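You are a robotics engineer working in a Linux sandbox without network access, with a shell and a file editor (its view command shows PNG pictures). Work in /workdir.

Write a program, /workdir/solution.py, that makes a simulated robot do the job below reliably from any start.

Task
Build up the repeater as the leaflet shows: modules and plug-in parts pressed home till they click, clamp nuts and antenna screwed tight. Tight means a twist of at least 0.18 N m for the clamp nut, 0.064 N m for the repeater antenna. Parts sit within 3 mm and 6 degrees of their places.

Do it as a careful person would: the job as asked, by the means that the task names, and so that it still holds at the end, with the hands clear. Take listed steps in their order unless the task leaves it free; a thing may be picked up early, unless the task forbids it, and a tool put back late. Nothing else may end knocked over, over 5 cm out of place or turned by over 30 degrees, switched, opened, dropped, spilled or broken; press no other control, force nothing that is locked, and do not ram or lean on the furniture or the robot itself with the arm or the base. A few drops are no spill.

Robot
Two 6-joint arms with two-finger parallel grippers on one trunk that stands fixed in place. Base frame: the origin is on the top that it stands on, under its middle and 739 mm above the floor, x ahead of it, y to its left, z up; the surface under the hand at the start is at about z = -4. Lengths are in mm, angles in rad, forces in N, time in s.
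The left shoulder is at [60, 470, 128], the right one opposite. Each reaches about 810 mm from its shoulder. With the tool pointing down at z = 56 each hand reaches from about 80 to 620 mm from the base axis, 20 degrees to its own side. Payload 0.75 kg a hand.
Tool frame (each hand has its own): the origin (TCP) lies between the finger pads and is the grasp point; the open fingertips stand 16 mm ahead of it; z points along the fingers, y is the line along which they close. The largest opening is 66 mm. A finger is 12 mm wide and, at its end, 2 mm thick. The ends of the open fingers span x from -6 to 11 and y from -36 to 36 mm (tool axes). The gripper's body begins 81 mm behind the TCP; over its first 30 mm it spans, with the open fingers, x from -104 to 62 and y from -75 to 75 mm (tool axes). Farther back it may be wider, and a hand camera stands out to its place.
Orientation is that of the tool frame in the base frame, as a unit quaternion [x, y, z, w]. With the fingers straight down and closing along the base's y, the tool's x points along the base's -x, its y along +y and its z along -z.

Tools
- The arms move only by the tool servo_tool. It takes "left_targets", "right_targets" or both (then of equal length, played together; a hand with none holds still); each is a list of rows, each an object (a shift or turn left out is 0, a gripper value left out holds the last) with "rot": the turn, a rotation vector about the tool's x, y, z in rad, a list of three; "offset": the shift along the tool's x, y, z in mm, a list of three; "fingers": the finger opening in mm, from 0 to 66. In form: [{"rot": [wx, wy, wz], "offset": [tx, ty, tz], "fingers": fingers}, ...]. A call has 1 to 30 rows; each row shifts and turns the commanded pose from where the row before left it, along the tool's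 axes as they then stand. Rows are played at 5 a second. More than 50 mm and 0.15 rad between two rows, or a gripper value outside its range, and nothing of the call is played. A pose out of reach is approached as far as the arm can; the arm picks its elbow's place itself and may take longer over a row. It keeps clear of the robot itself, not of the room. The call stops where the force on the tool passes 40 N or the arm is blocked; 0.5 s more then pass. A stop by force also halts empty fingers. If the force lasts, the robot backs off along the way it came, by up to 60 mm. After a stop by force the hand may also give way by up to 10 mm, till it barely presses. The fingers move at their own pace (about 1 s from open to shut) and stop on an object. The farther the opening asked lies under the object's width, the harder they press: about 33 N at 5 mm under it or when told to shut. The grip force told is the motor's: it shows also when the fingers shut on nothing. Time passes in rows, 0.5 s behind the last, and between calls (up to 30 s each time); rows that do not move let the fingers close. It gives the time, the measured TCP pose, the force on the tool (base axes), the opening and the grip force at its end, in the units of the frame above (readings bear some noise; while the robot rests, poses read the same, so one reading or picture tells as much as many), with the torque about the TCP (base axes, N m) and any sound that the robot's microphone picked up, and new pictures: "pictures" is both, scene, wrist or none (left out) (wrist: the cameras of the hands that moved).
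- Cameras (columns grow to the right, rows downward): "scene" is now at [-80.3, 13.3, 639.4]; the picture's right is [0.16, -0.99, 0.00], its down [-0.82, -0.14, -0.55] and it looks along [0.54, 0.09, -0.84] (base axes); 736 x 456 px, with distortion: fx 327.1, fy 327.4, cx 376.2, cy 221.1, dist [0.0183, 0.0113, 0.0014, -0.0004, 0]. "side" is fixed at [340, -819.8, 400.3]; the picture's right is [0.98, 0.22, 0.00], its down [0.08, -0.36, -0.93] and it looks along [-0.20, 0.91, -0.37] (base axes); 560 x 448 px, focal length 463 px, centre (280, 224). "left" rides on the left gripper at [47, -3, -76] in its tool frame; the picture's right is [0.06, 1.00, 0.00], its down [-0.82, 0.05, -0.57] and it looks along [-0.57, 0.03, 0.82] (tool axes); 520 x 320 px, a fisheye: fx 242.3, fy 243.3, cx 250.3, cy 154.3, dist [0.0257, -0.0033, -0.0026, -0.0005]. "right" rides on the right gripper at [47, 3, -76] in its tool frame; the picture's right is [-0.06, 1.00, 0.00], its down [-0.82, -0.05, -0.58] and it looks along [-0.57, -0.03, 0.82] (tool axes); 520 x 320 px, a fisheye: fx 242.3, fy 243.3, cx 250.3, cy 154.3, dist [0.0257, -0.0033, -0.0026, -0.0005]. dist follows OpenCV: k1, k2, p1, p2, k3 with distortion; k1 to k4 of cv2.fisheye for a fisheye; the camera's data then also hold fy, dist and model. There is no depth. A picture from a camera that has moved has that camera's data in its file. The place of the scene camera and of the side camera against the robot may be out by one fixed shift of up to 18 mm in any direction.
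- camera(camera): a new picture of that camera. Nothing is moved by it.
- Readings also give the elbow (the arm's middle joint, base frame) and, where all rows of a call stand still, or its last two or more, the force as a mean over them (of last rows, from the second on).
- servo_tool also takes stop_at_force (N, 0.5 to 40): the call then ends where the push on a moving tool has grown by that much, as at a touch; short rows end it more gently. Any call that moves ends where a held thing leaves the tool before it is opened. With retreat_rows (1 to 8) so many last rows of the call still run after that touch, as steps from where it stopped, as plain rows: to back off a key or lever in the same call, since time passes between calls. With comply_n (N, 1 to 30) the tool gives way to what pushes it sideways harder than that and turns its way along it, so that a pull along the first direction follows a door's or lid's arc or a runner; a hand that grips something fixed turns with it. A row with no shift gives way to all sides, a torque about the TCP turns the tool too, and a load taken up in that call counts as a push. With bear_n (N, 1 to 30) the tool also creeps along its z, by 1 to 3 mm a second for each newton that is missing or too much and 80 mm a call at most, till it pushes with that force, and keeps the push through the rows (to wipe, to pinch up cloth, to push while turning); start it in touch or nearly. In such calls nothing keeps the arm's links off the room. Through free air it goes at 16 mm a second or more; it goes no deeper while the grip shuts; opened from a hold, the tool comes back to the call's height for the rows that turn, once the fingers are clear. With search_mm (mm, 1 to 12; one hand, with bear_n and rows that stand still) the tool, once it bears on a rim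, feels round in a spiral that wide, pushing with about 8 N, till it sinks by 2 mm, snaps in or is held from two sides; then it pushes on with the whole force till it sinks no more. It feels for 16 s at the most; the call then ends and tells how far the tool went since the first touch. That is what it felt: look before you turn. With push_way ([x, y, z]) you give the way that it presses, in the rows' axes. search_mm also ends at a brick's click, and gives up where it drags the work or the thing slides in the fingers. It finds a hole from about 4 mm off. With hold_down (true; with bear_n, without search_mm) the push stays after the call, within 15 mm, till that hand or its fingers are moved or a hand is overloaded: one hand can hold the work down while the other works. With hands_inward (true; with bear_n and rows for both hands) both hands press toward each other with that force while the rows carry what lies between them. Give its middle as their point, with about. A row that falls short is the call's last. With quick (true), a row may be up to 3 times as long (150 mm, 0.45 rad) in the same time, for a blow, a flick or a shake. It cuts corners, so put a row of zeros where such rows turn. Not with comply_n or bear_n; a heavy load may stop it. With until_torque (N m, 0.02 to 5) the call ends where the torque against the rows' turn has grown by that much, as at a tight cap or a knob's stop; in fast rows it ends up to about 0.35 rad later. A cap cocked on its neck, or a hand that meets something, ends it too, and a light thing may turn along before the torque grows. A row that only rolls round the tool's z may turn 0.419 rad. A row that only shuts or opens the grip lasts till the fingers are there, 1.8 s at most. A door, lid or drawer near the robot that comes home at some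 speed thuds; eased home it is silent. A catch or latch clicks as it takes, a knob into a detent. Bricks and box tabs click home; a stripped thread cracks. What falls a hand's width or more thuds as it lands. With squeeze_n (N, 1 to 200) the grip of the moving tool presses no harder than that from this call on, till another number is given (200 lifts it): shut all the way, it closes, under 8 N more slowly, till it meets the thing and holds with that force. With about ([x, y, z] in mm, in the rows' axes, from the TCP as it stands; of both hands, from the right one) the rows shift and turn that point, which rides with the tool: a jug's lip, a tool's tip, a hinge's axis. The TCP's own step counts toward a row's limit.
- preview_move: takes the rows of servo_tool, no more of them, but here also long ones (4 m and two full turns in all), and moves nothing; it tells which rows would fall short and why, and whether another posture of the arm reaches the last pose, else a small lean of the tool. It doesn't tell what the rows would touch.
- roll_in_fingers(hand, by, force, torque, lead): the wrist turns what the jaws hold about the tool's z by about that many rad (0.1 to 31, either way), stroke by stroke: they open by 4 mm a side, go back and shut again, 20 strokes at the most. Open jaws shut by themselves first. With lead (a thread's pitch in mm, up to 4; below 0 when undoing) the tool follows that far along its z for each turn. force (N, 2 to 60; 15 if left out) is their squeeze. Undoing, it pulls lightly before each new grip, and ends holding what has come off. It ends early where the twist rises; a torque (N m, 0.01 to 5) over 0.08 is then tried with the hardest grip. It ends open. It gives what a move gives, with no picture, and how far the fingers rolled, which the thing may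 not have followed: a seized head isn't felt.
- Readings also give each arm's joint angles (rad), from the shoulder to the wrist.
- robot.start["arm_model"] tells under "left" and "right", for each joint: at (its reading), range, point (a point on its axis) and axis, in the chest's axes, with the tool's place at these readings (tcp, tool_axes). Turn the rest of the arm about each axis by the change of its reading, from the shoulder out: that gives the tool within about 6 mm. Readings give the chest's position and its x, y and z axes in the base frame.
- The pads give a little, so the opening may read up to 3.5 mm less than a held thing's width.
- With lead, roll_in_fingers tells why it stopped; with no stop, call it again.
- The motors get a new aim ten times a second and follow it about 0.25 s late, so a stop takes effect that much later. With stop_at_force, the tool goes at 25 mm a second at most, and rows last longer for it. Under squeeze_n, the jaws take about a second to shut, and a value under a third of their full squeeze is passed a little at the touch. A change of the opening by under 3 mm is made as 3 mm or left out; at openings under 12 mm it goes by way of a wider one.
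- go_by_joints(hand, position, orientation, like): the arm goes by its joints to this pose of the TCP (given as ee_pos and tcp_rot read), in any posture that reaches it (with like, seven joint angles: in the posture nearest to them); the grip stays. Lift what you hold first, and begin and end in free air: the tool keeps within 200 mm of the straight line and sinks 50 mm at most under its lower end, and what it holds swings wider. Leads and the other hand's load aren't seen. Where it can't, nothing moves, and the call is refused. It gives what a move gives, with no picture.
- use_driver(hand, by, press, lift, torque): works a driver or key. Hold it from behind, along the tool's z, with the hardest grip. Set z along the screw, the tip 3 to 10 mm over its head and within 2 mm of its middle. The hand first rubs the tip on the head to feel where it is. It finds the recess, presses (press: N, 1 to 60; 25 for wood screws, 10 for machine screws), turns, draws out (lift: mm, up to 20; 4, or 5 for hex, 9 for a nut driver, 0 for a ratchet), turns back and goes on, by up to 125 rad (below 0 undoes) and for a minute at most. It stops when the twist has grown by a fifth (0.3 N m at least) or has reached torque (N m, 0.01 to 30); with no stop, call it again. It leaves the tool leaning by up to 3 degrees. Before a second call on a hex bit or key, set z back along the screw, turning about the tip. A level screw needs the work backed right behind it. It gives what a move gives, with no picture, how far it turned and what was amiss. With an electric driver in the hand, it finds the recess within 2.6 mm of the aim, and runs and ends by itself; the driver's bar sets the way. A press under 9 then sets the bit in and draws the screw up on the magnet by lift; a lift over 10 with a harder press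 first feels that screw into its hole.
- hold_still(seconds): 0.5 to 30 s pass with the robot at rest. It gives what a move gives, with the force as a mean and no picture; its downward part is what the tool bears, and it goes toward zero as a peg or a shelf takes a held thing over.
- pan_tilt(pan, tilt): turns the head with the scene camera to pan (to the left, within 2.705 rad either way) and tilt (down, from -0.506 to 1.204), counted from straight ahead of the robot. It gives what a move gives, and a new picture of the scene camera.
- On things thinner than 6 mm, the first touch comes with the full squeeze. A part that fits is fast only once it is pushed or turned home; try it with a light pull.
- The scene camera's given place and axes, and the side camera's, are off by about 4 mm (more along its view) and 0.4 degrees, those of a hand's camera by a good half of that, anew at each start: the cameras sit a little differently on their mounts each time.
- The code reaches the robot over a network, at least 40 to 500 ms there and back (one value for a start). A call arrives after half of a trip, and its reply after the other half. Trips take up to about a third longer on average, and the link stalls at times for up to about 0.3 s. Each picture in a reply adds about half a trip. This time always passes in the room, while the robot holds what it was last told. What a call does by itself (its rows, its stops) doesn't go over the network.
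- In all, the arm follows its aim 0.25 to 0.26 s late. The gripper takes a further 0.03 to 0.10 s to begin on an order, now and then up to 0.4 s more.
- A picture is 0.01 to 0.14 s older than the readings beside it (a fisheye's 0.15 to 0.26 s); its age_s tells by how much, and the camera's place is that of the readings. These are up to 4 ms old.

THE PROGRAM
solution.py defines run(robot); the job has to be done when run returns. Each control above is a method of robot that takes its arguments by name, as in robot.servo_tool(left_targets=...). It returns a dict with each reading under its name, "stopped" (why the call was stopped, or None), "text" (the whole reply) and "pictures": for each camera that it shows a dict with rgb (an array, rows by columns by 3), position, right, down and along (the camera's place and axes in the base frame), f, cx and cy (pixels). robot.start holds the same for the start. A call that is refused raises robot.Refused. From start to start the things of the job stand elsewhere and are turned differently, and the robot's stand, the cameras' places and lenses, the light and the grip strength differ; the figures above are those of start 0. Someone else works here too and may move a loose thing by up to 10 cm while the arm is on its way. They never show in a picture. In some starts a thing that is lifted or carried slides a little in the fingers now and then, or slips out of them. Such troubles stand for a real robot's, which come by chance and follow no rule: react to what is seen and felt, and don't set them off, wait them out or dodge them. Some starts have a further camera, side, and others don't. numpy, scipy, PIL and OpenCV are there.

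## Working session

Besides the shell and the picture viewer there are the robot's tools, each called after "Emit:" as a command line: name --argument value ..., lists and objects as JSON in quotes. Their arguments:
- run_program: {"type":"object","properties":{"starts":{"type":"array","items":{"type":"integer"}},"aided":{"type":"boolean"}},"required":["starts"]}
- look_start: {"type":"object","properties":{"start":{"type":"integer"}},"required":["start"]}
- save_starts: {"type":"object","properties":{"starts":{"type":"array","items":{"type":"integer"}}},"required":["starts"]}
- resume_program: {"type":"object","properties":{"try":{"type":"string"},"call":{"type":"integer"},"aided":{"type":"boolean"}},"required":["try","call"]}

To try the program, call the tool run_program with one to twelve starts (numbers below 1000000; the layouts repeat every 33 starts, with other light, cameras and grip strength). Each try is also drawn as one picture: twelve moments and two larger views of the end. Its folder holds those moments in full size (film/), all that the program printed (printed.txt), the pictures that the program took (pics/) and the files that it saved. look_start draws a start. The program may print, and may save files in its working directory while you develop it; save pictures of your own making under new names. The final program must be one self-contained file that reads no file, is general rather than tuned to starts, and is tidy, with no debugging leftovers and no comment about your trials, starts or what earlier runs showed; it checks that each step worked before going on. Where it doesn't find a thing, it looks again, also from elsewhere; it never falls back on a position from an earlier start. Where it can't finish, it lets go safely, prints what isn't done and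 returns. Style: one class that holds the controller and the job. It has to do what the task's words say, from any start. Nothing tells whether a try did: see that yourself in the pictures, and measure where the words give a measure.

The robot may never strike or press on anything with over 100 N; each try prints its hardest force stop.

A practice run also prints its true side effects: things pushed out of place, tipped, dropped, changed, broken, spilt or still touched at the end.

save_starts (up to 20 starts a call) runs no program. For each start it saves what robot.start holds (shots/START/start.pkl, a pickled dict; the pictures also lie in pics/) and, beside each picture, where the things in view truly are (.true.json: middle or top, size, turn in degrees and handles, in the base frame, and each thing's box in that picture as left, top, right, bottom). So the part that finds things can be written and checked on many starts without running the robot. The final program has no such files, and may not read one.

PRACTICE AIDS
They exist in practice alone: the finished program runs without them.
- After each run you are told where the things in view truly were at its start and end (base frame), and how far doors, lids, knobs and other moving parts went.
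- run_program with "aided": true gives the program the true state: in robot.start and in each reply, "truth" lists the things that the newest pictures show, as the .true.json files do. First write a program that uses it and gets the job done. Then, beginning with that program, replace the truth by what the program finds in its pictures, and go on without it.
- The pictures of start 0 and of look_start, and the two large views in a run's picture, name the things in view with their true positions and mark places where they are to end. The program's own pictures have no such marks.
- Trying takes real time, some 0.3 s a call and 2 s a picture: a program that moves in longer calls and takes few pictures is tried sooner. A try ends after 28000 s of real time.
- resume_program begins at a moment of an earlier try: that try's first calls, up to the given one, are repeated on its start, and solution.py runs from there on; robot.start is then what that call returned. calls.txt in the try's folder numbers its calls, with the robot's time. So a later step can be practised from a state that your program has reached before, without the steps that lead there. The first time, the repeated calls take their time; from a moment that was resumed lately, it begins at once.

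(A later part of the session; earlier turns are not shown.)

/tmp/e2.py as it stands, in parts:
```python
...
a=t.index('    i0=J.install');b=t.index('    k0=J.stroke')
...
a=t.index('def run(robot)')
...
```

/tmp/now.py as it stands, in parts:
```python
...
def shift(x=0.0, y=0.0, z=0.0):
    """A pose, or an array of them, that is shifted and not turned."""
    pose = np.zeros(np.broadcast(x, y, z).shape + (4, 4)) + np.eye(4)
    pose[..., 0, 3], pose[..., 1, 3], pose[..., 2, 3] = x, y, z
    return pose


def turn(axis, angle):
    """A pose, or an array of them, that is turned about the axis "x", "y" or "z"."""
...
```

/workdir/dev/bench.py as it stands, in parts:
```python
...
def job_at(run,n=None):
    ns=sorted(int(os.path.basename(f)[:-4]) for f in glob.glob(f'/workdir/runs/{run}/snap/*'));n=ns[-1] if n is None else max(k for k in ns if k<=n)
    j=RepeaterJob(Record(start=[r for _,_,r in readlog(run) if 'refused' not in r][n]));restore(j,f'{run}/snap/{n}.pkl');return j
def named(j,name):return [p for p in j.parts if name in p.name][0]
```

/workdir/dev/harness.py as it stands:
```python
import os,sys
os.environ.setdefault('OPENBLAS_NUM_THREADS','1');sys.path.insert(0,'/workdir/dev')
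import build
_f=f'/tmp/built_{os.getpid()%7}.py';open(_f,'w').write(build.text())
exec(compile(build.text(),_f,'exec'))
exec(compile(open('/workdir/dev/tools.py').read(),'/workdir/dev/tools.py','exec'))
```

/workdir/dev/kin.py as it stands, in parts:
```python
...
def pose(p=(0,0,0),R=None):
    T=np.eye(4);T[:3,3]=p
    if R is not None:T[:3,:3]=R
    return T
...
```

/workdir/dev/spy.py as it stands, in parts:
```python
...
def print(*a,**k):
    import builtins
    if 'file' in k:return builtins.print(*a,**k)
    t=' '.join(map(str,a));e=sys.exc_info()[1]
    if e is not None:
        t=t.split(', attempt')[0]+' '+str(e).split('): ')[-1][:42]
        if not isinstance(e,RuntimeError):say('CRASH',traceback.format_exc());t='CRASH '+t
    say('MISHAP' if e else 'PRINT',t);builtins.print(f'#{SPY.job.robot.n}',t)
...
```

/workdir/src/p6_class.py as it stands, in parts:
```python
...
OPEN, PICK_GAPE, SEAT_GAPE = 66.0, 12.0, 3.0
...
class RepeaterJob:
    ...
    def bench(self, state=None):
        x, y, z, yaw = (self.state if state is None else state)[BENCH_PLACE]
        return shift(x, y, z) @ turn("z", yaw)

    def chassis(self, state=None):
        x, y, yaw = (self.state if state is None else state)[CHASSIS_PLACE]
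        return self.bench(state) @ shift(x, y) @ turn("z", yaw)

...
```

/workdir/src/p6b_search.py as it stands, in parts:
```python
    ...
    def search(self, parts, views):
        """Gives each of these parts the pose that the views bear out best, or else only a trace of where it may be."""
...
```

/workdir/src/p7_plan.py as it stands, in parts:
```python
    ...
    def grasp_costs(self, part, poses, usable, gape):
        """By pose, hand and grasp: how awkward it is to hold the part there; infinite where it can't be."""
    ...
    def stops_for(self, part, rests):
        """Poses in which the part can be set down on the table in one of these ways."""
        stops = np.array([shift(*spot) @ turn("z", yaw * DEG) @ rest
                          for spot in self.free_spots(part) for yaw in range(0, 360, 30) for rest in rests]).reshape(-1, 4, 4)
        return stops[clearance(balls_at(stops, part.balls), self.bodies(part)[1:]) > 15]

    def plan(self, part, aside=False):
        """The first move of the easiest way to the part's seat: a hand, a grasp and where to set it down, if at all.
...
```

```bash
cd /workdir && cat dev/spy.py dev/x1.py dev/lg.sh dev/ed.py dev/why.py; ls runs | tail -30; df -h . | tail -1
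```

```text
# ---- dev instrumentation
exec(open('/workdir/dev/tools.py').read())
SPY=Record(job=None,n=0,f=None,ctx='')
def say(*a): SPY.job.robot.say(*[np.round(x,1) if isinstance(x,np.ndarray) and x.size>2 else x for x in a])
def keep(tag,**k):
    if SPY.f is None:SPY.f=open('spy.pkl','wb');os.makedirs('ov',exist_ok=True)
    j=SPY.job;pickle.dump((tag,j.robot.n,dict(k,parts=[(p.pose,p.seated) for p in j.parts],state=j.state)),SPY.f);SPY.f.flush()
def overlay(tag,sights):
    os.makedirs('ov',exist_ok=True);cv2.imwrite(f'ov/{SPY.job.robot.n:04d}_{tag.replace(" ","_")}.jpg',draw(sights,2,text=f'{os.getcwd().split("start")[-1]}#{SPY.job.robot.n} {tag}'),[1,80])
def B(p,T=None): return place(inverse(SPY.job.bench()),place(p.pose if T is None else T,p.middle)).round()
def _wrap():
    global refit,recognise,fit,find_grip
    r0,c0,f0,h0=refit,recognise,fit,find_grip
    D=lambda part,a,b:step_of(inverse(a@shift(*part.middle))@b@shift(*part.middle))*U
    def fit(*a,**k):
        r=f0(*a,**k);SPY.fit=r;return r
    def refit(views,part,pose,spread,hiders=(),tries=2):
        r=r0(views,part,pose,spread,hiders,tries);who=sys._getframe(1).f_code.co_name;view=views[-1]
        if who not in('<genexpr>','<listcomp>','best_of','recognise','find_grip','check_neighbours','find_seat'):
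            say(f' {who} {r.share:.2f}/{r.sought.sum():.0f}',D(part,pose,r.pose) if who=='pick' else step_of(inverse(SPY.job.chassis()@part.seat)@r.pose)*U)
            overlay(who,[sight_of(view,part.model,r.pose,hiders=hiders)]);keep(who,view=slim(view),name=part.name,pose=pose,out=r.pose,spread=spread)
        elif who=='find_seat' and r.share<.7:say(f' host {r.share:.2f}/{r.sought.sum():.0f}',D(part,pose,r.pose))
        elif who=='check_neighbours' and r.share<.55 and r.sought[0]>20:say(f' neighbour {part.name} {r.share:.2f}/{r.sought.sum():.0f}')
        return r
    def find_grip(view,part,tool,grips,expected):
        r,sl=h0(view,part,tool,grips,expected);grip=grips[-1];d=D(part,tool@grip,r.pose);say(f' {"SLID" if sl else "grip"} {r.share:.2f}/{r.sought.sum():.0f}',d)
        overlay('grip',[sight_of(view,part.model,r.pose)]);keep('grip',view=slim(view),name=part.name,tool=tool,grip=grip,expected=expected,out=r.pose);return r,sl
    def recognise(views,part,feet,reach,hiders=(),guesses=()):
        r=c0(views,part,feet,reach,hiders,guesses);view=views[-1]
        if sys._getframe(1).f_code.co_name=='inspect':
            say(f' inspect {part.name} {view.hand} {r.belief:.2f}',r.sure,B(part,r.pose),r.pose[2,:3],r.shares.round(2).tolist());overlay('rec',[sight_of(view,part.model,r.pose,hiders=hiders)])
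            keep('rec',view=slim(view),looks=len(views),name=part.name,feet=feet,reach=reach,out=r.pose,guesses=guesses)
        else:SPY.tried.setdefault(part.name,[]).append(r)
        return r
    J=RepeaterJob;g0=J.register
    def register(s,view,*a,**k):
        p=view.pose;ok=g0(s,view,*a,**k);r=SPY.fit
        say(' register',ok if r.sought.sum()>70 else 'True-few',r.shares.round(2).tolist(),r.sought.round().tolist(),difference(view.pose,p)*U,s.state[28:]*([1,1,57.3]*2));return ok
    J.register=register
    s0=J.search
    def search(s,parts,views):
        SPY.tried={};keep('search',views=[slim(v) for v in views],name=[p.name for p in parts],a=[p.ruled_out for p in parts]);old=[p.pose for p in parts];s0(s,parts,views)
        for p,o in zip(parts,old):
            if len(parts)==1 or o is None or p.pose is None or norm(B(p)-B(p,o))>15:say(' found' if len(parts)>1 else 'SEARCH',p.name,None if p.pose is None else B(p),' '.join(f'{r.belief:.2f}'[1:]+'*'*(r.pose is p.pose) for r in SPY.tried.get(p.name,[])))
    J.search=search
    p0=J.plan
    def plan(s,part,*a,**k):
        snapshot(s);m=p0(s,part,*a,**k)
        if m is None:return say('NOPLAN',part.name)
        tl=lambda T:np.degrees(np.arccos(-T[2,2]))*np.sign(T[2,0]+1e-6);end=s.chassis()@part.seat@m.twin if m.stop is None else m.stop
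        say(f'PLAN {part.name} {m.hand} w{m.width:.0f} c{m.cost:.1f} g{part.grasps.costs[m.index]:.1f} {tl(part.pose@m.grasp):.0f}>{tl(end@m.grasp):.0f}','seat' if m.stop is None else B(part,m.stop));return m
    J.plan=plan
    def tell(name):
        f=getattr(J,name)
        def g(s,*a,**k):
            say('CALL',name);r=f(s,*a,**k)
            if name=='plan_drag':say(' way',r.hand,r.way,r.pose[2,:3])
            return r
        setattr(J,name,g)
    for name in('plan_drag','lay_down','survey'):tell(name)
    f1=J.fingers
    def fingers(s,hand,w,**k):
        T=s.tool(hand);f1(s,hand,w,**k)
        if sys._getframe(1).f_code.co_name!='stroke':say(f' fingers {w:.0f} ->',s.opening(hand),'off',difference(T,tool_at(hand,s.goals[hand]))[:3],'moved',difference(s.tool(hand),T)[:3],s.reading[hand+'_grasp_force'])
    J.fingers=fingers
    m0=J.landing
    def landing(s,part,hand,rim):
        m=m0(s,part,hand,rim);L=sys._getframe(1).f_locals
        say('miss',step_of(inverse(m.seat)@s.tool(hand)@s.grip)*U,F(s,hand),'IN' if m.entered else 'out','aim',L['aim'].round(1),'lag',(s.lag(hand)[:3]@m.seat[:3,:3]));return m
    J.landing=landing
    l0=J.glide
    def glide(s,hand,pose,*a,**k):
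        l0(s,hand,pose,*a,**k);f=sys._getframe(1)
        if f.f_code.co_name=='push_home':say(' push' if s.held else ' press',hand,k['push'],difference(s.tool(hand),f.f_locals['pose'])[:3],F(s,hand))
        if f.f_code.co_name=='drag':say(' drag',s.lag(hand)[:3],F(s,hand))
    J.glide=glide
    t0=J.settle
    def settle(s,hand):
        if norm(s.lag(hand)[:3])>2.5:say(' settle',s.lag(hand)[:3],F(s,hand))
        t0(s,hand)
    J.settle=settle
    i0=J.attempt
    def attempt(s,what,step,*a):
        snapshot(s);say('BEGIN',what);r=i0(s,what,step,*a);say('DONE' if r else 'GAVE UP',what)
        return r
    J.attempt=attempt
    k0=J.stroke
    def stroke(s,part,hand,pose,angle,*a,**k):
        r=k0(s,part,hand,pose,angle,*a,**k);say(f' stroke {angle} {k.get("until_torque",0):.2f}',r,SPY.roll[-2]);return r
    J.stroke=stroke;k1=J.roll;SPY.roll=[]
    def roll(s,hand,angle,**k):
        q=s.joints(hand)[5];g=tool_at(hand,s.goals[hand]);k1(s,hand,angle,**k);SPY.roll.append(f'{s.joints(hand)[5]-q:.2f} {difference(s.tool(hand),g)[:3].round(1)} {F(s,hand)} {s.reading[hand+"_wrist_torque"][2]} {s.opening(hand)} {s.reading[hand+"_grasp_force"]}')
    J.roll=roll
_wrap()
def F(j,h): return np.array(j.reading.get(h+'_mean force') or j.reading[h+'_contact_force'])
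def snapshot(j):
    d={k:v for k,v in vars(j).items() if k not in('robot','reading','parts','held','views')};d['parts']=[{k:v for k,v in vars(p).items() if k in('pose','seated','trace')} for p in j.parts]
    d['held']=[p is j.held for p in j.parts];os.makedirs('snap',exist_ok=True);pickle.dump(d,open(f'snap/{j.robot.n}.pkl','wb'))
def print(*a,**k):
    import builtins
    if 'file' in k:return builtins.print(*a,**k)
    t=' '.join(map(str,a));e=sys.exc_info()[1]
    if e is not None:
        t=t.split(', attempt')[0]+' '+str(e).split('): ')[-1][:42]
        if not isinstance(e,RuntimeError):say('CRASH',traceback.format_exc());t='CRASH '+t
    say('MISHAP' if e else 'PRINT',t);builtins.print(f'#{SPY.job.robot.n}',t)
def run(robot):
    robot=Rec(robot);j=SPY.job=RepeaterJob(robot)
    if not RESUME:return j.build()
    restore(j,RESUME)
    for p in j.parts:
        if not p.seated and (not j.attempt(p.name,j.install,p) or p.name==UNTIL):break
    j.attempt('withdrawing',j.withdraw)
RESUME=UNTIL=None
RESUME=None
#!/bin/bash
# lg.sh RUN FROM TO [exclude-regex]
awk -F'[# ]' -v a=$2 -v b=$3 '$2>=a && $2<=b' /workdir/runs/$1/dbg.txt | grep -v -E "${4:-SNAP|register True}" | sed 's/  */ /g;s/\[ /[/g;s/ \]/]/g' | cut -c1-${W:-140}
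def sub(f,a,b,n=1):
    f='/workdir/'+f if '/' in f else __import__('glob').glob(f'/workdir/src/{f}_*.py')[0]
    t=open(f).read();assert t.count(a)>=1,('missing',a[:60]);assert n==0 or t.count(a)==n,(t.count(a),a[:60]);open(f,'w').write(t.replace(a,b))
def swap(f,name,new):
    """replace def name (function or method) by new text"""
    import re
    f='/workdir/'+f if '/' in f else __import__('glob').glob(f'/workdir/src/{f}_*.py')[0]
    L=open(f).read().split('\n');i=[k for k,l in enumerate(L) if re.match(rf'(    )?def {name}\(',l)];assert len(i)==1,(name,i);i=i[0]
    ind=len(L[i])-len(L[i].lstrip());k=i+1
    while k<len(L) and (not L[k].strip() or len(L[k])-len(L[k].lstrip())>ind):k+=1
    while not L[k-1].strip():k-=1
    new=new.strip('\n').split('\n') if new.strip() else []
    if not new:
        while k<len(L)-1 and not L[k].strip():k+=1
    open(f,'w').write('\n'.join(L[:i]+new+L[k:]))
import glob as _g
def S(a,b,n=1):
    fs=[f for f in sorted(_g.glob('/workdir/src/p*.py')) if a in open(f).read()]
    if len(fs)!=1 and not(fs and n==0):return print('FAILED',len(fs),a[:70])
    for f in fs:
        try:sub(f[9:],a,b,n)
        except AssertionError as e:print('FAILED',e)
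def W(name,new):
    fs=[f for f in _g.glob('/workdir/src/p*.py') if f'def {name}(' in open(f).read()]
    if len(fs)!=1:return print('FAILED',name)
    swap(fs[0][9:],name,new)
# why.py RUN[:n] name ... : why no grasp
from bench import *
for a in sys.argv[1:]:
    run,name,*n=a.split(':');j=job_at(runs('*'+run)[-1] if '_' not in run else run,int(n[0]) if n else None);p=named(j,name)
    if not n:
        for o in j.parts:
            if o is p:break
            o.pose,o.seated=j.chassis()@o.seat,True
    names=['table','tray','room','kit','chassis','leaflet','stand']+[o.name for o in j.parts if o.pose is not None and o is not p];bodies=j.bodies(p)
    T=(p.pose@p.twins[:,None]@p.grasps.poses).reshape(-1,4,4);W=np.tile(p.grasps.widths,len(p.twins));ok=T[:,2,2]<-.3;T,W=T[ok],W[ok];rows=[]
    print(a,(inverse(j.bench())@p.pose)[:3].round(1).tolist())
    for h in HANDS:
        q=joints_for(h,np.array([T,T@shift(z=-STANDOFF),shift(z=p.lift)@T]));sl=joint_room(q).min(0)
        for k in np.flatnonzero(sl>-.1):
            fb=balls_at(T[k],finger_balls(W[k]+12))
            if fb[:,2].min()<j.bench()[2,3]:continue
            hr=[clearance(balls_at(T[k],HAND_BALLS),[b]) for b in bodies];fr=[clearance(fb,[b]) for b in bodies[1:]];f6=clearance(balls_at(T[k],finger_balls(W[k]+6)),bodies[1:])
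            rows.append((min(min(hr)-3,min(fr),100*sl[k]),f'  {h} w{W[k]:.0f} lean {np.degrees(np.arccos(-T[k,2,2])):.0f} slack {sl[k]:.2f} hand {min(hr):.1f} {names[np.argmin(hr)]} fingers {min(fr):.1f}/{f6:.1f} {names[1+np.argmin(fr)]}'))
    for _,s in sorted(rows)[::-1][:3]:print(s)
022_start202
022_start204
022_start207
022_start208
022_start209
022_start210
022_start223
023_start202
024_start202
025_start202
026_start202
027_start210
028_start231
028_start233
028_start235
028_start244
028_start245
028_start246
028_start247
028_start248
028_start256
029_start249
029_start250
029_start251
029_start252
029_start253
029_start254
029_start255
029_start281
029_start289
/dev/vda        252G   11G   71G  14% /
```

```bash
cd /workdir && cp -r src src_bak_ctx11 && cat dev/lands.py && python dev/lands.py key 020,022,028,029
```

```text
# lands.py KIND RUNPAT : landings per part
import sys,glob,re
for f in sorted(g for p in sys.argv[2].split(',') for g in glob.glob(f'/workdir/runs/{p}*/dbg.txt')):
    cur=None;out=[]
    for l in open(f):
        l=re.sub(r' +',' ',l).replace('[ ','[').replace(' ]',']')
        if 'BEGIN' in l:
            cur=sys.argv[1] in l
        if not cur:continue
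        if 'PLAN' in l and 'seat' in l: out.append('\n  '+f.split('/')[3][-7:]+' '+l.split()[0]+' '+' '.join(l.split()[-6:-5]+l.split()[-2:-1]))
        m=re.search(r'miss \[(\S+ \S+ \S+) .*?\] \[\S+ \S+ (\S+)\] (\w+) .*lag \[\S+ \S+ (\S+)\]',l)
        if m: out.append(f' ({m[1]} l{m[4]}{"!" if m[3]=="IN" else ""})')
        m=re.search(r'check_seat (\S+)/\S+ \[\S+ \S+ (\S+)',l)
        if m: out.append(f' S{m[2]}')
        if 'SLID' in l: out.append(' slid')
        if 'MISHAP' in l: out.append(' MISHAP')
    print(''.join(out),end='')
print()

  tart136 #891 right -30>-30 S0.8
  tart137 #712 right -13>-15 S0.1
  tart139 #857 right -21>-22 S-0.5
  tart140 #857 right -29>-30 S0.7
  tart142 #896 right -16>-15 S-0.5
  tart157 #794 right -15>-15 S1.8
  tart160 #793 right -32>-30 S-0.7
  tart199 #949 left -30>60 slid (1.9 0.8 7.3 l4.5) (-0. 0.7 4. l2.5!) S-0.9
  tart201 #724 right -15>-22 (0.3 2.9 8.1 l4.2) (-0.3 -0. 4.9 l4.!) S-0.2
  tart202 #650 right -30>-30 (-0.6 -0.3 4.5 l2.!) S-0.3
  tart204 #696 right -7>-7 (0.2 -0.3 2.9 l1.4!) S-0.3
  tart207 #687 right -6>-7 (-0.1 0.3 3.3 l1.8!) S-0.5
  tart208 #732 right -21>-22 (-0.5 0.2 5.1 l3.!) S-0.1
  tart209 #638 right -6>-7 (-0.3 -0. 4.5 l2.8!) S1.8
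  tart210 #726 right -1>0 (0. 1.3 5. l2.9!) (-0.1 1.9 4.4 l0.1!) S5.1 MISHAP
  tart210 #752 right -28>-22 slid (-0.7 0.1 5.7 l3.9!) S-0.7
  tart223 #2615 left 57>-23 MISHAP MISHAP MISHAP
  tart223 #2730 left 55>22 MISHAP MISHAP
  tart223 #2745 left 55>22 MISHAP MISHAP MISHAP
  tart231 #693 right -30>-30 (0.5 -0.5 5.7 l3.5!) S0.8
  tart233 #741 right -0>0 (0.3 0.9 7.6 l5.2) (0.6 0.6 7.3 l5.7) (-0.9 -0.9 5.5 l3.1!) (-0.7 -1.1 5.3 l-0.1!) S5.4 MISHAP
  tart233 #782 right -27>-22 (-0.3 0.1 5.6 l3.6!) S-5.6
  tart235 #795 right -30>-30 (0.2 0. 4.8 l2.6!) (-1.3 -0. 5.3 l-0.6!) S2.3 MISHAP
  tart235 #829 left -38>-30 (0.6 0.3 5.9 l3.8!) S-0.3
  tart244 #725 right -15>-15 (-0.3 -0.2 5.9 l3.9!) S-1.3
  tart245 #736 right -30>-30 (-2.5 0. 6.2 l5.3!) S-0.
  tart246 #636 right -15>-15 slid (-0.3 0.2 5.4 l3.1!) S0.4
  tart247 #843 right 0>0 (-0.2 -0.9 3.7 l1.6!) slid (-0. -1.7 -0.4 l-1.8!) S0.6
  tart256 #729 right -30>-30 (-1. -0.5 3.3 l1.2!) S1.
  tart249 #861 right -30>-30 (-1.2 -0.2 5.5 l3.1!) (-1.1 -0.1 5.5 l0.1!) (-0.5 -0.2 4.6 l2.8!) S0.6
  tart250 #654 right 45>45 (-0.8 2. 7.7 l4.9) (-1. -0.9 7.9 l5.5) (0.9 1. 7.8 l5.6) (2.1 1. 7.8 l5.5) (-1.8 -0. 7.9 l5.6) slid (0.2 0.8 9. l5.8) slid (2.1 -1.2 9.2 l5.6) (-0.4 0.5 9.3 l5.8) (-3.6 1.8 7.3 l5.7) (5.9 2.6 9.8 l3.7) (-0.5 1.1 9.7 l5.9) (-3.3 1.5 9.2 l5.6) (2.4 1.7 9.9 l5.1) (0. 0.3 9.9 l5.7) MISHAP
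  tart250 #741 right -30>60 slid (0.1 0.7 8.7 l6.) (-1.8 -0.8 8.3 l5.8) (0.9 1.6 8.8 l5.4) (0.7 -0.7 8.8 l5.9) (-2.5 -0.7 8.8 l5.4) (2.1 1.8 8.7 l5.6) slid (-2.5 -0.4 7. l5.6) (2.7 0.5 7.3 l4.) (0.7 -0.1 9.1 l4.4) (-2.3 0.1 8.4 l5.3) (-0.6 -0.2 8.6 l4.8) (2.1 -0.2 8.6 l5.2) (-2.8 2.6 8.9 l5.) (0.1 -2.2 8.6 l5.3) MISHAP MISHAP
  tart250 #920 left -38>52 slid (0.4 0.7 5. l1.9!) S1.9
  tart251 #730 right -30>-30 slid (1.7 4.7 6.8 l0.3) slid (0. 2.8 3.4 l0.9!) S0.4
  tart252 #761 right 0>0 (-0.6 1.1 5.7 l3.5!) S1.3
  tart253 #859 right 0>0 (0.4 1.2 7.4 l4.6) (-0.8 -0.5 4.9 l3.8!) (-0.6 -0.3 4.6 l-0.!) (-0.1 -0.4 3.8 l1.5!) S0.6
  tart254 #663 right -30>-30 (-0.5 -0.2 5.3 l3.5!) S-0.4
  tart281 #688 right -22>-23 (-0.3 0.9 5.2 l3.6!) S-0.1
  tart289 #653 right -30>-30 (-1.4 2.8 7.8 l5.7) (-0.3 -0.4 5.7 l3.8!) S1.7
```

```bash
cd /workdir && grep -n "BEGIN plan key\|DONE plan key" runs/029_start250/dbg.txt; awk '/BEGIN plan key/{f=1} f' runs/029_start250/dbg.txt | grep -v SNAP | sed 's/  */ /g;s/\[ /[/g;s/ \]/]/g' | cut -c1-170 | head -62
```

```text
528:#647 1600 BEGIN plan key
806:#938 2196 DONE plan key
#647 1600 BEGIN plan key
#652 1617 register True [0.62, 0.84, 0.0, 0.0, 0.0, 0.0] [8.0, 103.0, 0.0, 0.0, 0.0, 0.0] [0.1 -0.2 -0.2 -0.1 -0.1 -0.] [-0.3 0.7 -0.2 -0.1 -0.3 0.]
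#652 1617 inspect plan key right 0.89 False [390. -70. 31.] [0. 0. 1.] [0.97]
#654 1628 register True [0.0, 0.86, 0.0, 0.0, 0.0, 0.64] [0.0, 89.0, 0.0, 0.0, 0.0, 2.0] [-1.1 0.4 0.9 0.2 -0. -0.] [-0.1 0.7 -0.1 0.1 0.1 0.1]
#654 1628 inspect plan key right 0.90 True [390. -69. 31.] [0. 0. 1.] [0.97, 0.96]
#654 1628 PLAN plan key right w9 c0.9 g0.3 45>45 seat
#655 1634 approach 0.88/22 [365.9 -53.4 -55.4 -0.2 -0.5 -179.8]
#658 1640 fingers 0 -> 7.7 off [0.8 -0.3 0.4] moved [0.4 -0.4 0.4] 33.5
#659 1642 grip 0.70/26 [0.5 -0.1 0.8 0.1 -0.6 0.2]
#661 1650 register True [0.08, 0.0, 0.73, 0.74, 0.38, 0.67] [8.0, 0.0, 34.0, 37.0, 5.0, 2.0] [-1. 0.3 -0.3 -0. 0.1 0.1] [-0.3 1. -0.1 0. 0.1 0.1]
#661 1650 grip 0.77/26 [0.5 -0.6 0.9 -0.2 -0.7 0.1]
#661 1650 host 0.38/5 [0.3 0.2 -0. -0. 0. -0.]
#662 1652 register True [0.0, 0.0, 0.63, 0.76, 0.47, 0.5] [0.0, 0.0, 18.0, 44.0, 8.0, 2.0] [-0.5 0.1 -0.3 -0. 0.1 0.] [-0.4 1.1 0. 0. 0.1 0.1]
#662 1652 grip 0.74/26 [0.4 -0.6 1.4 -0.1 -0.8 0.1]
#662 1652 host 0.52/8 [0.1 0. -0. -0. 0. -0.]
#665 1657 register True-few [0.0, 0.0, 0.57, 0.77, 0.71, 0.45] [0.0, 0.0, 13.0, 45.0, 10.0, 2.0] [-0.8 0.3 -0.2 -0. 0.1 0.1] [-0.5 1.3 0.1 -0. 0.1 0.1]
#665 1657 grip 0.75/26 [0.6 -0.5 2. 0.2 -1.1 0.1]
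#665 1657 host 0.65/10 [0.4 -0.5 -0.1 -0. 0. -0.1]
#665 1657 miss [-0.8 2. 7.7 0.1 0.4 -0.6] [-2. -3.2 10.2] out aim [0. 0.] lag [-0.5 1.6 4.9]
#670 1664 register True [0.0, 0.0, 0.52, 0.68, 0.8, 0.25] [0.0, 0.0, 13.0, 45.0, 11.0, 1.0] [-0.2 0.1 -0.4 -0. 0. -0.] [-0.4 1.4 0.1 -0. 0.2 0.1]
#670 1664 grip 0.76/26 [0.8 -0.5 2.4 0.1 -0.8 -0.1]
#670 1664 miss [-1. -0.9 7.9 -0.2 1. -0.6] [-2.2 -3.5 10.8] out aim [0. 0.] lag [-1.3 0.5 5.5]
#675 1671 register True [0.0, 0.0, 0.51, 0.76, 0.79, 0.4] [0.0, 0.0, 13.0, 46.0, 13.0, 2.0] [-0.2 0. -0.3 -0. 0. 0.] [-0.5 1.4 0.2 -0. 0.2 0.1]
#675 1671 grip 0.74/26 [0.8 -0.6 2.3 0.1 -1.1 -0.]
#675 1671 miss [0.9 1. 7.8 0. 0.2 -0.3] [1.8 1.3 10.8] out aim [0.8 0.] lag [-0.6 1.8 5.6]
#680 1678 register True [0.0, 0.0, 0.52, 0.7, 0.75, 0.5] [0.0, 0.0, 13.0, 46.0, 13.0, 2.0] [-0.3 0.1 -0. -0. 0. 0.] [-0.5 1.5 0.2 -0. 0.2 0.1]
#680 1678 grip 0.75/27 [1. -0.6 2.3 0.2 -1.6 0.]
#680 1678 host 0.68/14 [-0.2 -0.1 0. -0. -0. -0.1]
#680 1678 miss [2.1 1. 7.8 0.1 0.3 0.1] [-0.5 -1. 9.8] out aim [1. -0.5] lag [0.1 2.9 5.5]
#685 1685 register True-few [0.0, 0.0, 0.61, 0.74, 0.74, 0.37] [0.0, 0.0, 15.0, 46.0, 7.0, 2.0] [-0.2 0.1 0.2 0. -0. 0.] [-0.5 1.5 0.2 -0.1 0.2 0.1]
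#685 1685 grip 0.75/27 [1. -0.6 2.2 0.2 -1.7 0.]
#685 1685 host 0.68/8 [-0.1 0.1 0. 0. -0. 0.]
#685 1685 miss [-1.8 -0. 7.9 0. 0.7 -0.2] [0.9 1.9 11.5] out aim [-1.2 0.2] lag [-0.3 1.9 5.6]
#690 1692 register True [0.0, 0.0, 0.59, 0.71, 0.65, 0.49] [0.0, 0.0, 13.0, 46.0, 11.0, 2.0] [0. -0. -0. -0. 0. -0.] [-0.6 1.6 0.3 -0.1 0.2 0.1]
#690 1692 SLID 0.74/27 [1.3 -0.5 3.3 0.4 -1.3 -0.5]
#690 1692 miss [0.2 0.8 9. 0.3 1.1 -0.7] [2.6 1.3 9.4] out aim [0.8 -0.5] lag [-0.2 3.1 5.8]
#695 1699 register True [0.0, 0.0, 0.56, 0.68, 0.74, 0.25] [0.0, 0.0, 13.0, 45.0, 12.0, 1.0] [0.1 -0.1 -0.1 -0. -0. -0.] [-0.6 1.6 0.3 -0.1 0.2 0.1]
#695 1699 SLID 0.66/27 [0.2 0.1 0.4 -0. -0.1 -0.]
#695 1699 miss [2.1 -1.2 9.2 -0.1 0.6 -0.1] [-0.7 -1. 8.8] out aim [1.5 -0.8] lag [-0.5 1.7 5.6]
#700 1706 register True [0.0, 0.0, 0.59, 0.72, 0.71, 0.42] [0.0, 0.0, 14.0, 46.0, 10.0, 2.0] [-0.1 0. -0.1 -0. 0. -0.] [-0.6 1.7 0.3 -0.1 0.2 0.1]
#700 1706 grip 0.72/27 [0.1 -0. 0.1 -0.2 -0.2 0.1]
#700 1706 miss [-0.4 0.5 9.3 -0. 0.5 -0.] [-3.5 -5.5 8.5] out aim [0.2 -0.8] lag [-0.2 3.3 5.8]
#705 1713 register True [0.0, 0.0, 0.61, 0.74, 0.53, 0.34] [0.0, 0.0, 16.0, 45.0, 10.0, 2.0] [0.2 -0. -0.1 -0. -0. -0.] [-0.6 1.6 0.4 -0.1 0.2 0.1]
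#705 1713 grip 0.76/27 [-0.6 -0.2 -1.8 -0. -0.5 0.8]
#705 1713 host 0.62/10 [0.6 0.2 -0. -0. 0. -0.]
#705 1713 miss [-3.6 1.8 7.3 0.4 0.5 0.7] [0.2 0.2 11.5] out aim [-3. 0.2] lag [0.6 3.8 5.7]
#710 1720 register True [0.0, 0.0, 0.53, 0.75, 0.81, 0.8] [0.0, 0.0, 11.0, 43.0, 16.0, 4.0] [-0. -0. 0.2 0. -0. 0.] [-0.6 1.6 0.3 -0.1 0.2 0.1]
#710 1720 grip 0.72/27 [0.4 0. 0.6 -0.1 -0.4 -0.1]
#710 1720 miss [5.9 2.6 9.8 0. 0.7 -1.] [0.8 -0.2 8.5] out aim [3.2 0.] lag [1.4 4.7 3.7]
#715 1728 register True [0.0, 0.0, 0.61, 0.75, 0.72, 0.47] [0.0, 0.0, 15.0, 46.0, 8.0, 2.0] [0.2 -0. 0. 0. -0. -0.] [-0.6 1.6 0.4 -0.1 0.2 0.1]
#715 1728 grip 0.69/27 [0.4 0. 0.5 -0.1 -0.5 0.]
#715 1728 miss [-0.5 1.1 9.7 0.1 0.6 0.1] [0.2 -0.8 10.6] out aim [0.5 -1.2] lag [0.7 4.8 5.9]
#720 1735 register True [0.0, 0.0, 0.63, 0.74, 0.6, 0.35] [0.0, 0.0, 17.0, 45.0, 10.0, 2.0] [-0.3 0.1 -0. -0. -0. 0.] [-0.6 1.6 0.3 -0.1 0.2 0.1]
#720 1735 grip 0.71/27 [0.3 -0.1 -0.1 -0.4 -0.9 0.4]
#720 1735 host 0.60/10 [-0.1 -0.2 -0. 0. -0. 0.]
#720 1735 miss [-3.3 1.5 9.2 -0.3 0.3 0.] [-1.9 -3.8 10.6] out aim [-3. -0.5] lag [0.5 4.6 5.6]
#725 1742 register True [0.0, 0.0, 0.56, 0.74, 0.73, 0.68] [0.0, 0.0, 13.0, 44.0, 12.0, 4.0] [-0.1 0.1 0. 0. 0. 0.] [-0.6 1.6 0.3 -0.1 0.2 0.1]
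#725 1742 grip 0.72/27 [0.5 -0. 0.6 -0.2 -0.5 -0.1]
#725 1742 miss [2.4 1.7 9.9 0. 1.2 -0.9] [-0.7 -1.9 8.8] out aim [3. 0.] lag [0.6 4.1 5.1]
#730 1750 register True [0.0, 0.0, 0.59, 0.75, 0.68, 0.48] [0.0, 0.0, 14.0, 45.0, 10.0, 2.0] [0.2 -0.1 -0. 0. -0. -0.] [-0.5 1.6 0.4 -0.1 0.2 0.1]
#730 1750 grip 0.69/27 [0.5 -0.1 0.6 -0.5 -0.7 0.]
#730 1750 miss [0. 0.3 9.9 -0.4 0.5 -0.2] [-1.8 -5.8 10.9] out aim [0.2 -1.2] lag [0.8 4.2 5.7]
```

```bash
cd /workdir && cat > dev/lands2.py <<'EOF'
# landings by grasp type and lean
import sys,glob,re,collections
R=[]
for f in sorted(g for p in sys.argv[1].split(',') for g in glob.glob(f'/workdir/runs/{p}*/dbg.txt')):
    cur=None
    for l in open(f):
        m=re.search(r'PLAN (.*) (left|right) w(\d+) c(\S+) g(\S+) (\S+)>(\S+) seat',l)
        if m: cur=dict(run=f.split('/')[3],n=l.split()[0],name=m[1],kind=m[1].split()[-1],w=int(m[3]),lean=float(m[7]),k=0,ok=False);R.append(cur)
        elif 'PLAN' in l or 'BEGIN' in l:cur=None
        if cur and ' miss ' in l:cur['k']+=1;cur['ok']|=' IN ' in l
G=collections.defaultdict(list)
for r in R:
    if r['k']:G[(r['kind'],r['w'],'<=-40' if r['lean']<=-40 else '-39..-10' if r['lean']<-10 else '-10..20' if r['lean']<20 else '>20')].append(f"{r['k']}{'' if r['ok'] else 'x'}")
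for k in sorted(G):
    v=G[k];print(k,len(v),'mean %.1f'%(sum(int(a.strip('x')) for a in v)/len(v)),' '.join(a for a in v if a not in('1','2')))
EOF
python dev/lands2.py 022,028,029; W=150 dev/lg.sh 029_start250 815 921 | grep -v "grip\|register\|host" | head -70
```

```text
('antenna', 12, '-39..-10') 23 mean 2.8 11x 14x 5 14x
('antenna', 12, '>20') 3 mean 1.0 
('bar', 16, '-10..20') 27 mean 1.7 3 7 6 3
('bar', 16, '-39..-10') 1 mean 1.0 
('crystal', 20, '-10..20') 1 mean 14.0 14x
('crystal', 20, '>20') 111 mean 2.9 10 14x 10 14x 14x 14x 14x 14x 14x 14x 14x 14x 14x 14x 15 3 3 4 3 3
('fuse', 26, '>20') 50 mean 1.6 3 5
('key', 9, '-39..-10') 8 mean 1.5 3
('key', 9, '>20') 2 mean 14.0 14x 14x
('key', 18, '-10..20') 8 mean 2.0 4 4
('key', 18, '-39..-10') 9 mean 1.2 
('key', 18, '>20') 2 mean 1.5 
('knob', 20, '-10..20') 11 mean 2.9 8 13
('knob', 20, '-39..-10') 13 mean 1.7 
('knob', 20, '>20') 1 mean 14.0 14x
('link', 12, '-39..-10') 1 mean 1.0 
('link', 44, '>20') 76 mean 1.1 4
('module', 32, '-10..20') 10 mean 1.6 7
('module', 32, '-39..-10') 13 mean 1.0 
('module', 32, '<=-40') 77 mean 1.7 3 14x 14x 5 5 14x 3 4
('module', 32, '>20') 12 mean 2.6 7 14x
('nut', 25, '-10..20') 25 mean 1.2 3
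('nut', 25, '-39..-10') 19 mean 1.3 6x
('nut', 25, '>20') 11 mean 1.0 
#816 1894 miss [0.1 -2.2 8.6 -0.3 -0.1 0.5] [-0.2 -1.4 11.2] out aim [-0.2 -2.] lag [-1. 3.1 5.3]
#818 1897 MISHAP plan key it does not go in
#819 1898 CALL lay_down
#825 1912 fingers 21 -> 20.9 off [-0.1 0.2 -0.1] moved [0.4 -0.1 0.] 0.0
#830 1932 inspect plan key left 0.88 True [20. -236. 9.] [1. -0. -0.] [0.88]
#830 1932 NOPLAN plan key
#830 1932 CALL plan_drag
#830 1932 way left [-0.5 -30. 0.] [-0. 0. -1.]
#831 1936 approach 0.75/29 [-19.4 -222.3 -62.5 -127.9 0.3 -126.5]
#832 1937 drag [-0.5 0.3 0.] [0.6 -1.6 4.4]
#833 1939 drag [-0.6 0. -0.3] [0.7 -1.4 4.4]
#834 1940 drag [-0.7 0.2 2.2] [-0.1 4.5 17.3]
#835 1943 drag [1. 1.2 2.3] [-0.2 10.3 11.8]
#836 1944 drag [0.5 1.3 -0.5] [0. -0.7 -7.]
#837 1948 inspect plan key left 0.86 True [49. -235. 10.] [1. 0. -0.] [0.86]
#837 1948 NOPLAN plan key
#837 1948 CALL plan_drag
#837 1948 way left [9.8 -28.4 0.] [-0. 0. -1.]
#838 1952 approach 0.78/31 [9.6 -220.8 -61.7 126.9 0.5 127.2]
#839 1953 drag [-0.8 0.5 -0.2] [-0.1 -1.7 2.6]
#840 1955 drag [-0.3 0.2 -0.7] [1. -0.9 3.2]
#841 1956 drag [-0.4 0. 1.5] [-0.7 4.1 11.1]
#842 1959 drag [-1.3 0.4 1.4] [-1.7 9.8 9.]
#843 1960 drag [1.4 -1. -0.1] [0.3 -1.8 -5.8]
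#844 1963 inspect plan key left 0.89 True [77. -225. 9.] [1. 0. 0.] [0.89]
#844 1963 NOPLAN plan key
#844 1963 CALL plan_drag
#844 1963 way left [9.8 -28.4 0.] [-0. 0. -1.]
#845 1967 approach 0.80/32 [38. -210.6 -62.1 126.8 0.2 126.9]
#846 1969 drag [0.1 0.8 0.4] [0.1 -1.1 3.8]
#847 1970 drag [0.9 0.7 0.1] [-0.2 -1.4 3.9]
#848 1972 drag [1. 0.1 1.9] [-0.8 4.9 13.1]
#849 1974 drag [-1.4 0.2 2.] [-2.2 10. 8.8]
#850 1976 drag [2.1 -1.5 -0.8] [-0.3 -1.8 -5.6]
#851 1978 inspect plan key left 0.88 True [105. -217. 9.] [1. 0. 0.] [0.88]
#851 1978 NOPLAN plan key
#851 1978 CALL plan_drag
#851 1978 way left [-0.5 -30. 0.] [-0. 0. -1.]
#852 1982 approach 0.79/32 [66.4 -201.1 -62.7 126.8 -0.4 126.8]
#853 1984 drag [0.5 0.8 -0.9] [-0.4 -2. 4.5]
#854 1985 drag [0.6 -0. 0.2] [-0.5 -1.4 4.]
#855 1986 drag [0.4 0.4 1.6] [-1. 3.6 9.5]
#856 1989 drag [1.3 0.8 1.6] [-0.4 10.6 7.4]
#857 1990 drag [1.1 -1.6 -0.] [0.5 -1.6 -5.9]
#858 1993 inspect plan key left 0.84 True [134. -216. 9.] [1. -0. -0.] [0.84]
#858 1993 NOPLAN plan key
#858 1993 CALL plan_drag
#858 1993 way left [-0.5 -30. 0.] [-0. 0. -1.]
#859 1996 approach 0.78/33 [95.9 -200.5 -62.1 127.2 -0. 127.]
#860 1998 drag [0.6 -0. -0.2] [0.1 -0.9 3.2]
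#861 1999 drag [1.3 0.9 0.1] [-0.4 -1.1 3.4]
#862 2001 drag [1.3 0.7 1.6] [-1. 6.4 9.3]
#863 2003 drag [1. 0.9 1.8] [-0.6 10.9 7.]
#864 2005 drag [1.4 -0.6 0.1] [1.1 -1.1 -5.6]
#865 2007 inspect plan key left 0.84 True [164. -216. 10.] [1. 0. -0.] [0.84]
#865 2007 NOPLAN plan key
#865 2007 CALL plan_drag
#865 2007 way left [-0.5 -30. 0.] [-0. 0. -1.]
#866 2011 approach 0.80/38 [125.5 -201.1 -61.4 127.1 0.2 126.8]
#867 2012 drag [0. -0.4 -0.4] [0.1 -0.8 2.6]
#868 2014 drag [-0.2 0.8 -0.2] [0.1 0. 2.9]
#869 2015 drag [-0.1 0.4 1.1] [-1.6 8.1 8.2]
#870 2018 drag [1.3 1.3 1.5] [-1.1 11.7 5.6]
#871 2019 drag [-0. -1.4 1.2] [0.2 -2. -5.1]
#872 2021 inspect plan key left 0.82 True [193. -214. 11.] [1. 0. -0.] [0.82]
#872 2021 NOPLAN plan key
#872 2021 CALL plan_drag
#872 2021 way left [-0.5 -30. 0.] [-0. 0. -1.]
#873 2025 approach 0.80/37 [155.3 -198.6 -61.3 127. -0.2 126.7]
#874 2026 drag [0.3 0.4 0.9] [-0.1 -1.5 3.2]
```

```bash
cd /workdir && cat >> dev/lands2.py <<'EOF'
print('; '.join(f"{r['run'][1:3]}/{r['run'][-3:]}{r['n']} {r['name'].split()[0][:5]} w{r['w']} {r['lean']:.0f} {r['k']}{'' if r['ok'] else 'x'}" for r in R if r['k']>4 and r['run']!='022_start223'))
EOF
python dev/lands2.py 022,028,029 | tail -1; cd dev && cat bench.py | head -60; python why.py 029_start250:key:830
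```

```text
22/199#793 squel w20 38 14x; 22/199#881 squel w20 0 8; 22/199#976 anten w12 -15 11x; 22/202#668 anten w12 -15 14x; 22/207#171 clamp w16 -10 7; 22/210#642 squel w20 0 13; 28/231#713 anten w12 -15 5; 28/244#184 clamp w16 -10 6; 28/245#282 right w25 -30 6x; 28/256#34 power w32 30 7; 29/249#36 power w32 -40 14x; 29/249#126 power w32 0 7; 29/249#191 recei w32 -40 14x; 29/249#316 contr w32 -40 5; 29/250#654 plan w9 45 14x; 29/250#741 plan w9 60 14x; 29/251#755 anten w12 -15 14x; 29/252#197 trans w32 -40 5; 29/252#542 rear w26 52 5; 29/253#152 trans w32 40 14x; 29/253#242 trans w32 -40 14x
from harness import *
import re,glob
def job_of(d):
    j=RepeaterJob(Record(start=None));j.state=np.r_[d['state'],0,0,0][:34]
    for p,(T,s) in zip(j.parts,d['parts']):p.pose,p.seated=T,s
    return j
def truths(run):
    f=f'/tmp/tr_{run}.pkl'
    if not os.path.exists(f):pickle.dump([r.get('truth') for _,_,r in readlog(run) if 'refused' not in r],open(f,'wb'))
    return pickle.load(open(f,'rb'))
def true_at(TR,n,name,back=1):
    w=name.split();out={}
    for T in TR[max(n+1-back,0):n+1]:
        for t in T or []:
            if w[-1] in t['name'] and (w[0] in t['name'] or w[-1]=='fuse'):out[tuple(t['centre'])]=t
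    return list(out.values())
def runs(pat):return sorted(os.path.basename(f) for p in pat.split(',') for f in glob.glob(f'/workdir/runs/{p}*'))
def job_at(run,n=None):
    ns=sorted(int(os.path.basename(f)[:-4]) for f in glob.glob(f'/workdir/runs/{run}/snap/*'));n=ns[-1] if n is None else max(k for k in ns if k<=n)
    j=RepeaterJob(Record(start=[r for _,_,r in readlog(run) if 'refused' not in r][n]));restore(j,f'{run}/snap/{n}.pkl');return j
def named(j,name):return [p for p in j.parts if name in p.name][0]
029_start250:key:830 [[0.0, -0.0, 1.0, 7.3], [-0.0, -1.0, -0.0, -236.1], [1.0, -0.0, -0.0, 9.2]]
  left w42 lean 30 slack 0.69 hand 30.0 table fingers 30.0/30.0 tray
  left w42 lean 30 slack 0.69 hand 30.0 table fingers 30.0/30.0 tray
  left w42 lean 30 slack 0.68 hand 30.0 table fingers 30.0/30.0 tray
```

```bash
cd /workdir/dev && cat > t67.py <<'EOF'
from bench import *
import time
j=job_at('029_start250',830)
for name in sys.argv[1].split(','):
    p=named(j,name)
    done=True
    for o in j.parts:
        if o is p:done=False
        if o is not p and o.kind!='antenna':o.pose,o.seated=(j.chassis()@o.seat,True) if done else (None,False)
    for r,rest in enumerate(p.stands[:2]):
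        out=[]
        for (x,y),yaw in itertools.product([(20,-236),(-300,0)],(0,1.2)):
            p.pose=j.bench()@shift(x,y)@turn('z',yaw)@rest;t=time.time();m=j.plan(p)
            out.append('NONE' if m is None else f'{m.hand[0]} w{m.width:.0f} c{m.cost:.1f}{"s" if m.stop is None else ""}')
        print(name,['left','upside'][r],out,f'{time.time()-t:.1f}s')
EOF
python t67.py key,pink,front,orange
```

```text
key left ['l w42 c10.2', 'l w9 c1.6s', 'l w9 c0.9s', 'l w9 c2.4s'] 0.0s
key upside ['l w18 c9.5', 'l w18 c9.6', 'l w18 c9.7', 'l w18 c9.0'] 0.3s
pink left ['l w32 c10.2', 'l w11 c7.9s', 'l w11 c7.2s', 'l w32 c10.0'] 0.3s
pink upside ['l w20 c8.3', 'l w20 c8.6', 'l w20 c8.5', 'l w20 c7.8'] 0.3s
front left ['l w28 c10.8', 'l w9 c0.9s', 'l w9 c0.9s', 'l w9 c1.7s'] 0.1s
front upside ['l w26 c8.9', 'l w26 c9.1', 'l w26 c9.1', 'l w26 c8.4'] 1.0s
orange left ['l w20 c8.8', 'l w12 c0.9s', 'l w12 c0.9s', 'l w12 c1.6s'] 0.0s
orange upside ['l w44 c7.4', 'l w44 c7.6', 'l w44 c7.6', 'l w44 c13.0'] 0.3s
```

```bash
cd /workdir/dev && cat > t68.py <<'EOF'
from bench import *
for n in (830,844,865):
    j=job_at('029_start250',n);p=named(j,'key');m=j.plan(p);print(n,None if m is None else (m.hand,m.width,m.cost),j.held)
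    f=j.grasp_costs(p,p.pose@p.twins,np.ones(len(p.grasps.costs),bool),PICK_GAPE)
    T=(p.pose@p.twins)[:,None]@p.grasps.poses
    ok=np.isfinite(f).any(1);print(sorted({(int(p.grasps.widths[k]),int(round(np.degrees(np.arccos(-T[t,k,2,2]))))) for t,k in np.argwhere(ok)}))
st=j.stops_for(p,p.rests);f=j.grasp_costs(p,st,p.grasps.widths>40,PICK_GAPE);T=st[:,None]@p.grasps.poses;ok=np.isfinite(f).any(1)
print(sorted({(int(p.grasps.widths[k]),int(round(np.degrees(np.arccos(-T[t,k,2,2]))*np.sign(T[t,k,2,0]))),round(p.grasps.costs[k],1)) for t,k in np.argwhere(ok)}))
EOF
python t68.py
```

```text
830 None None
[(42, 1), (42, 15), (42, 30), (42, 45)]
844 None None
[(42, 0), (42, 15), (42, 30), (42, 45)]
865 None None
[(42, 0), (42, 15), (42, 30), (42, 45)]
[(42, -45, np.float64(1.8)), (42, -30, np.float64(1.8)), (42, -15, np.float64(1.5)), (42, -15, np.float64(1.8)), (42, 0, np.float64(1.5)), (42, 0, np.float64(1.8)), (42, 15, np.float64(1.5)), (42, 15, np.float64(1.8)), (42, 30, np.float64(1.8))]
```

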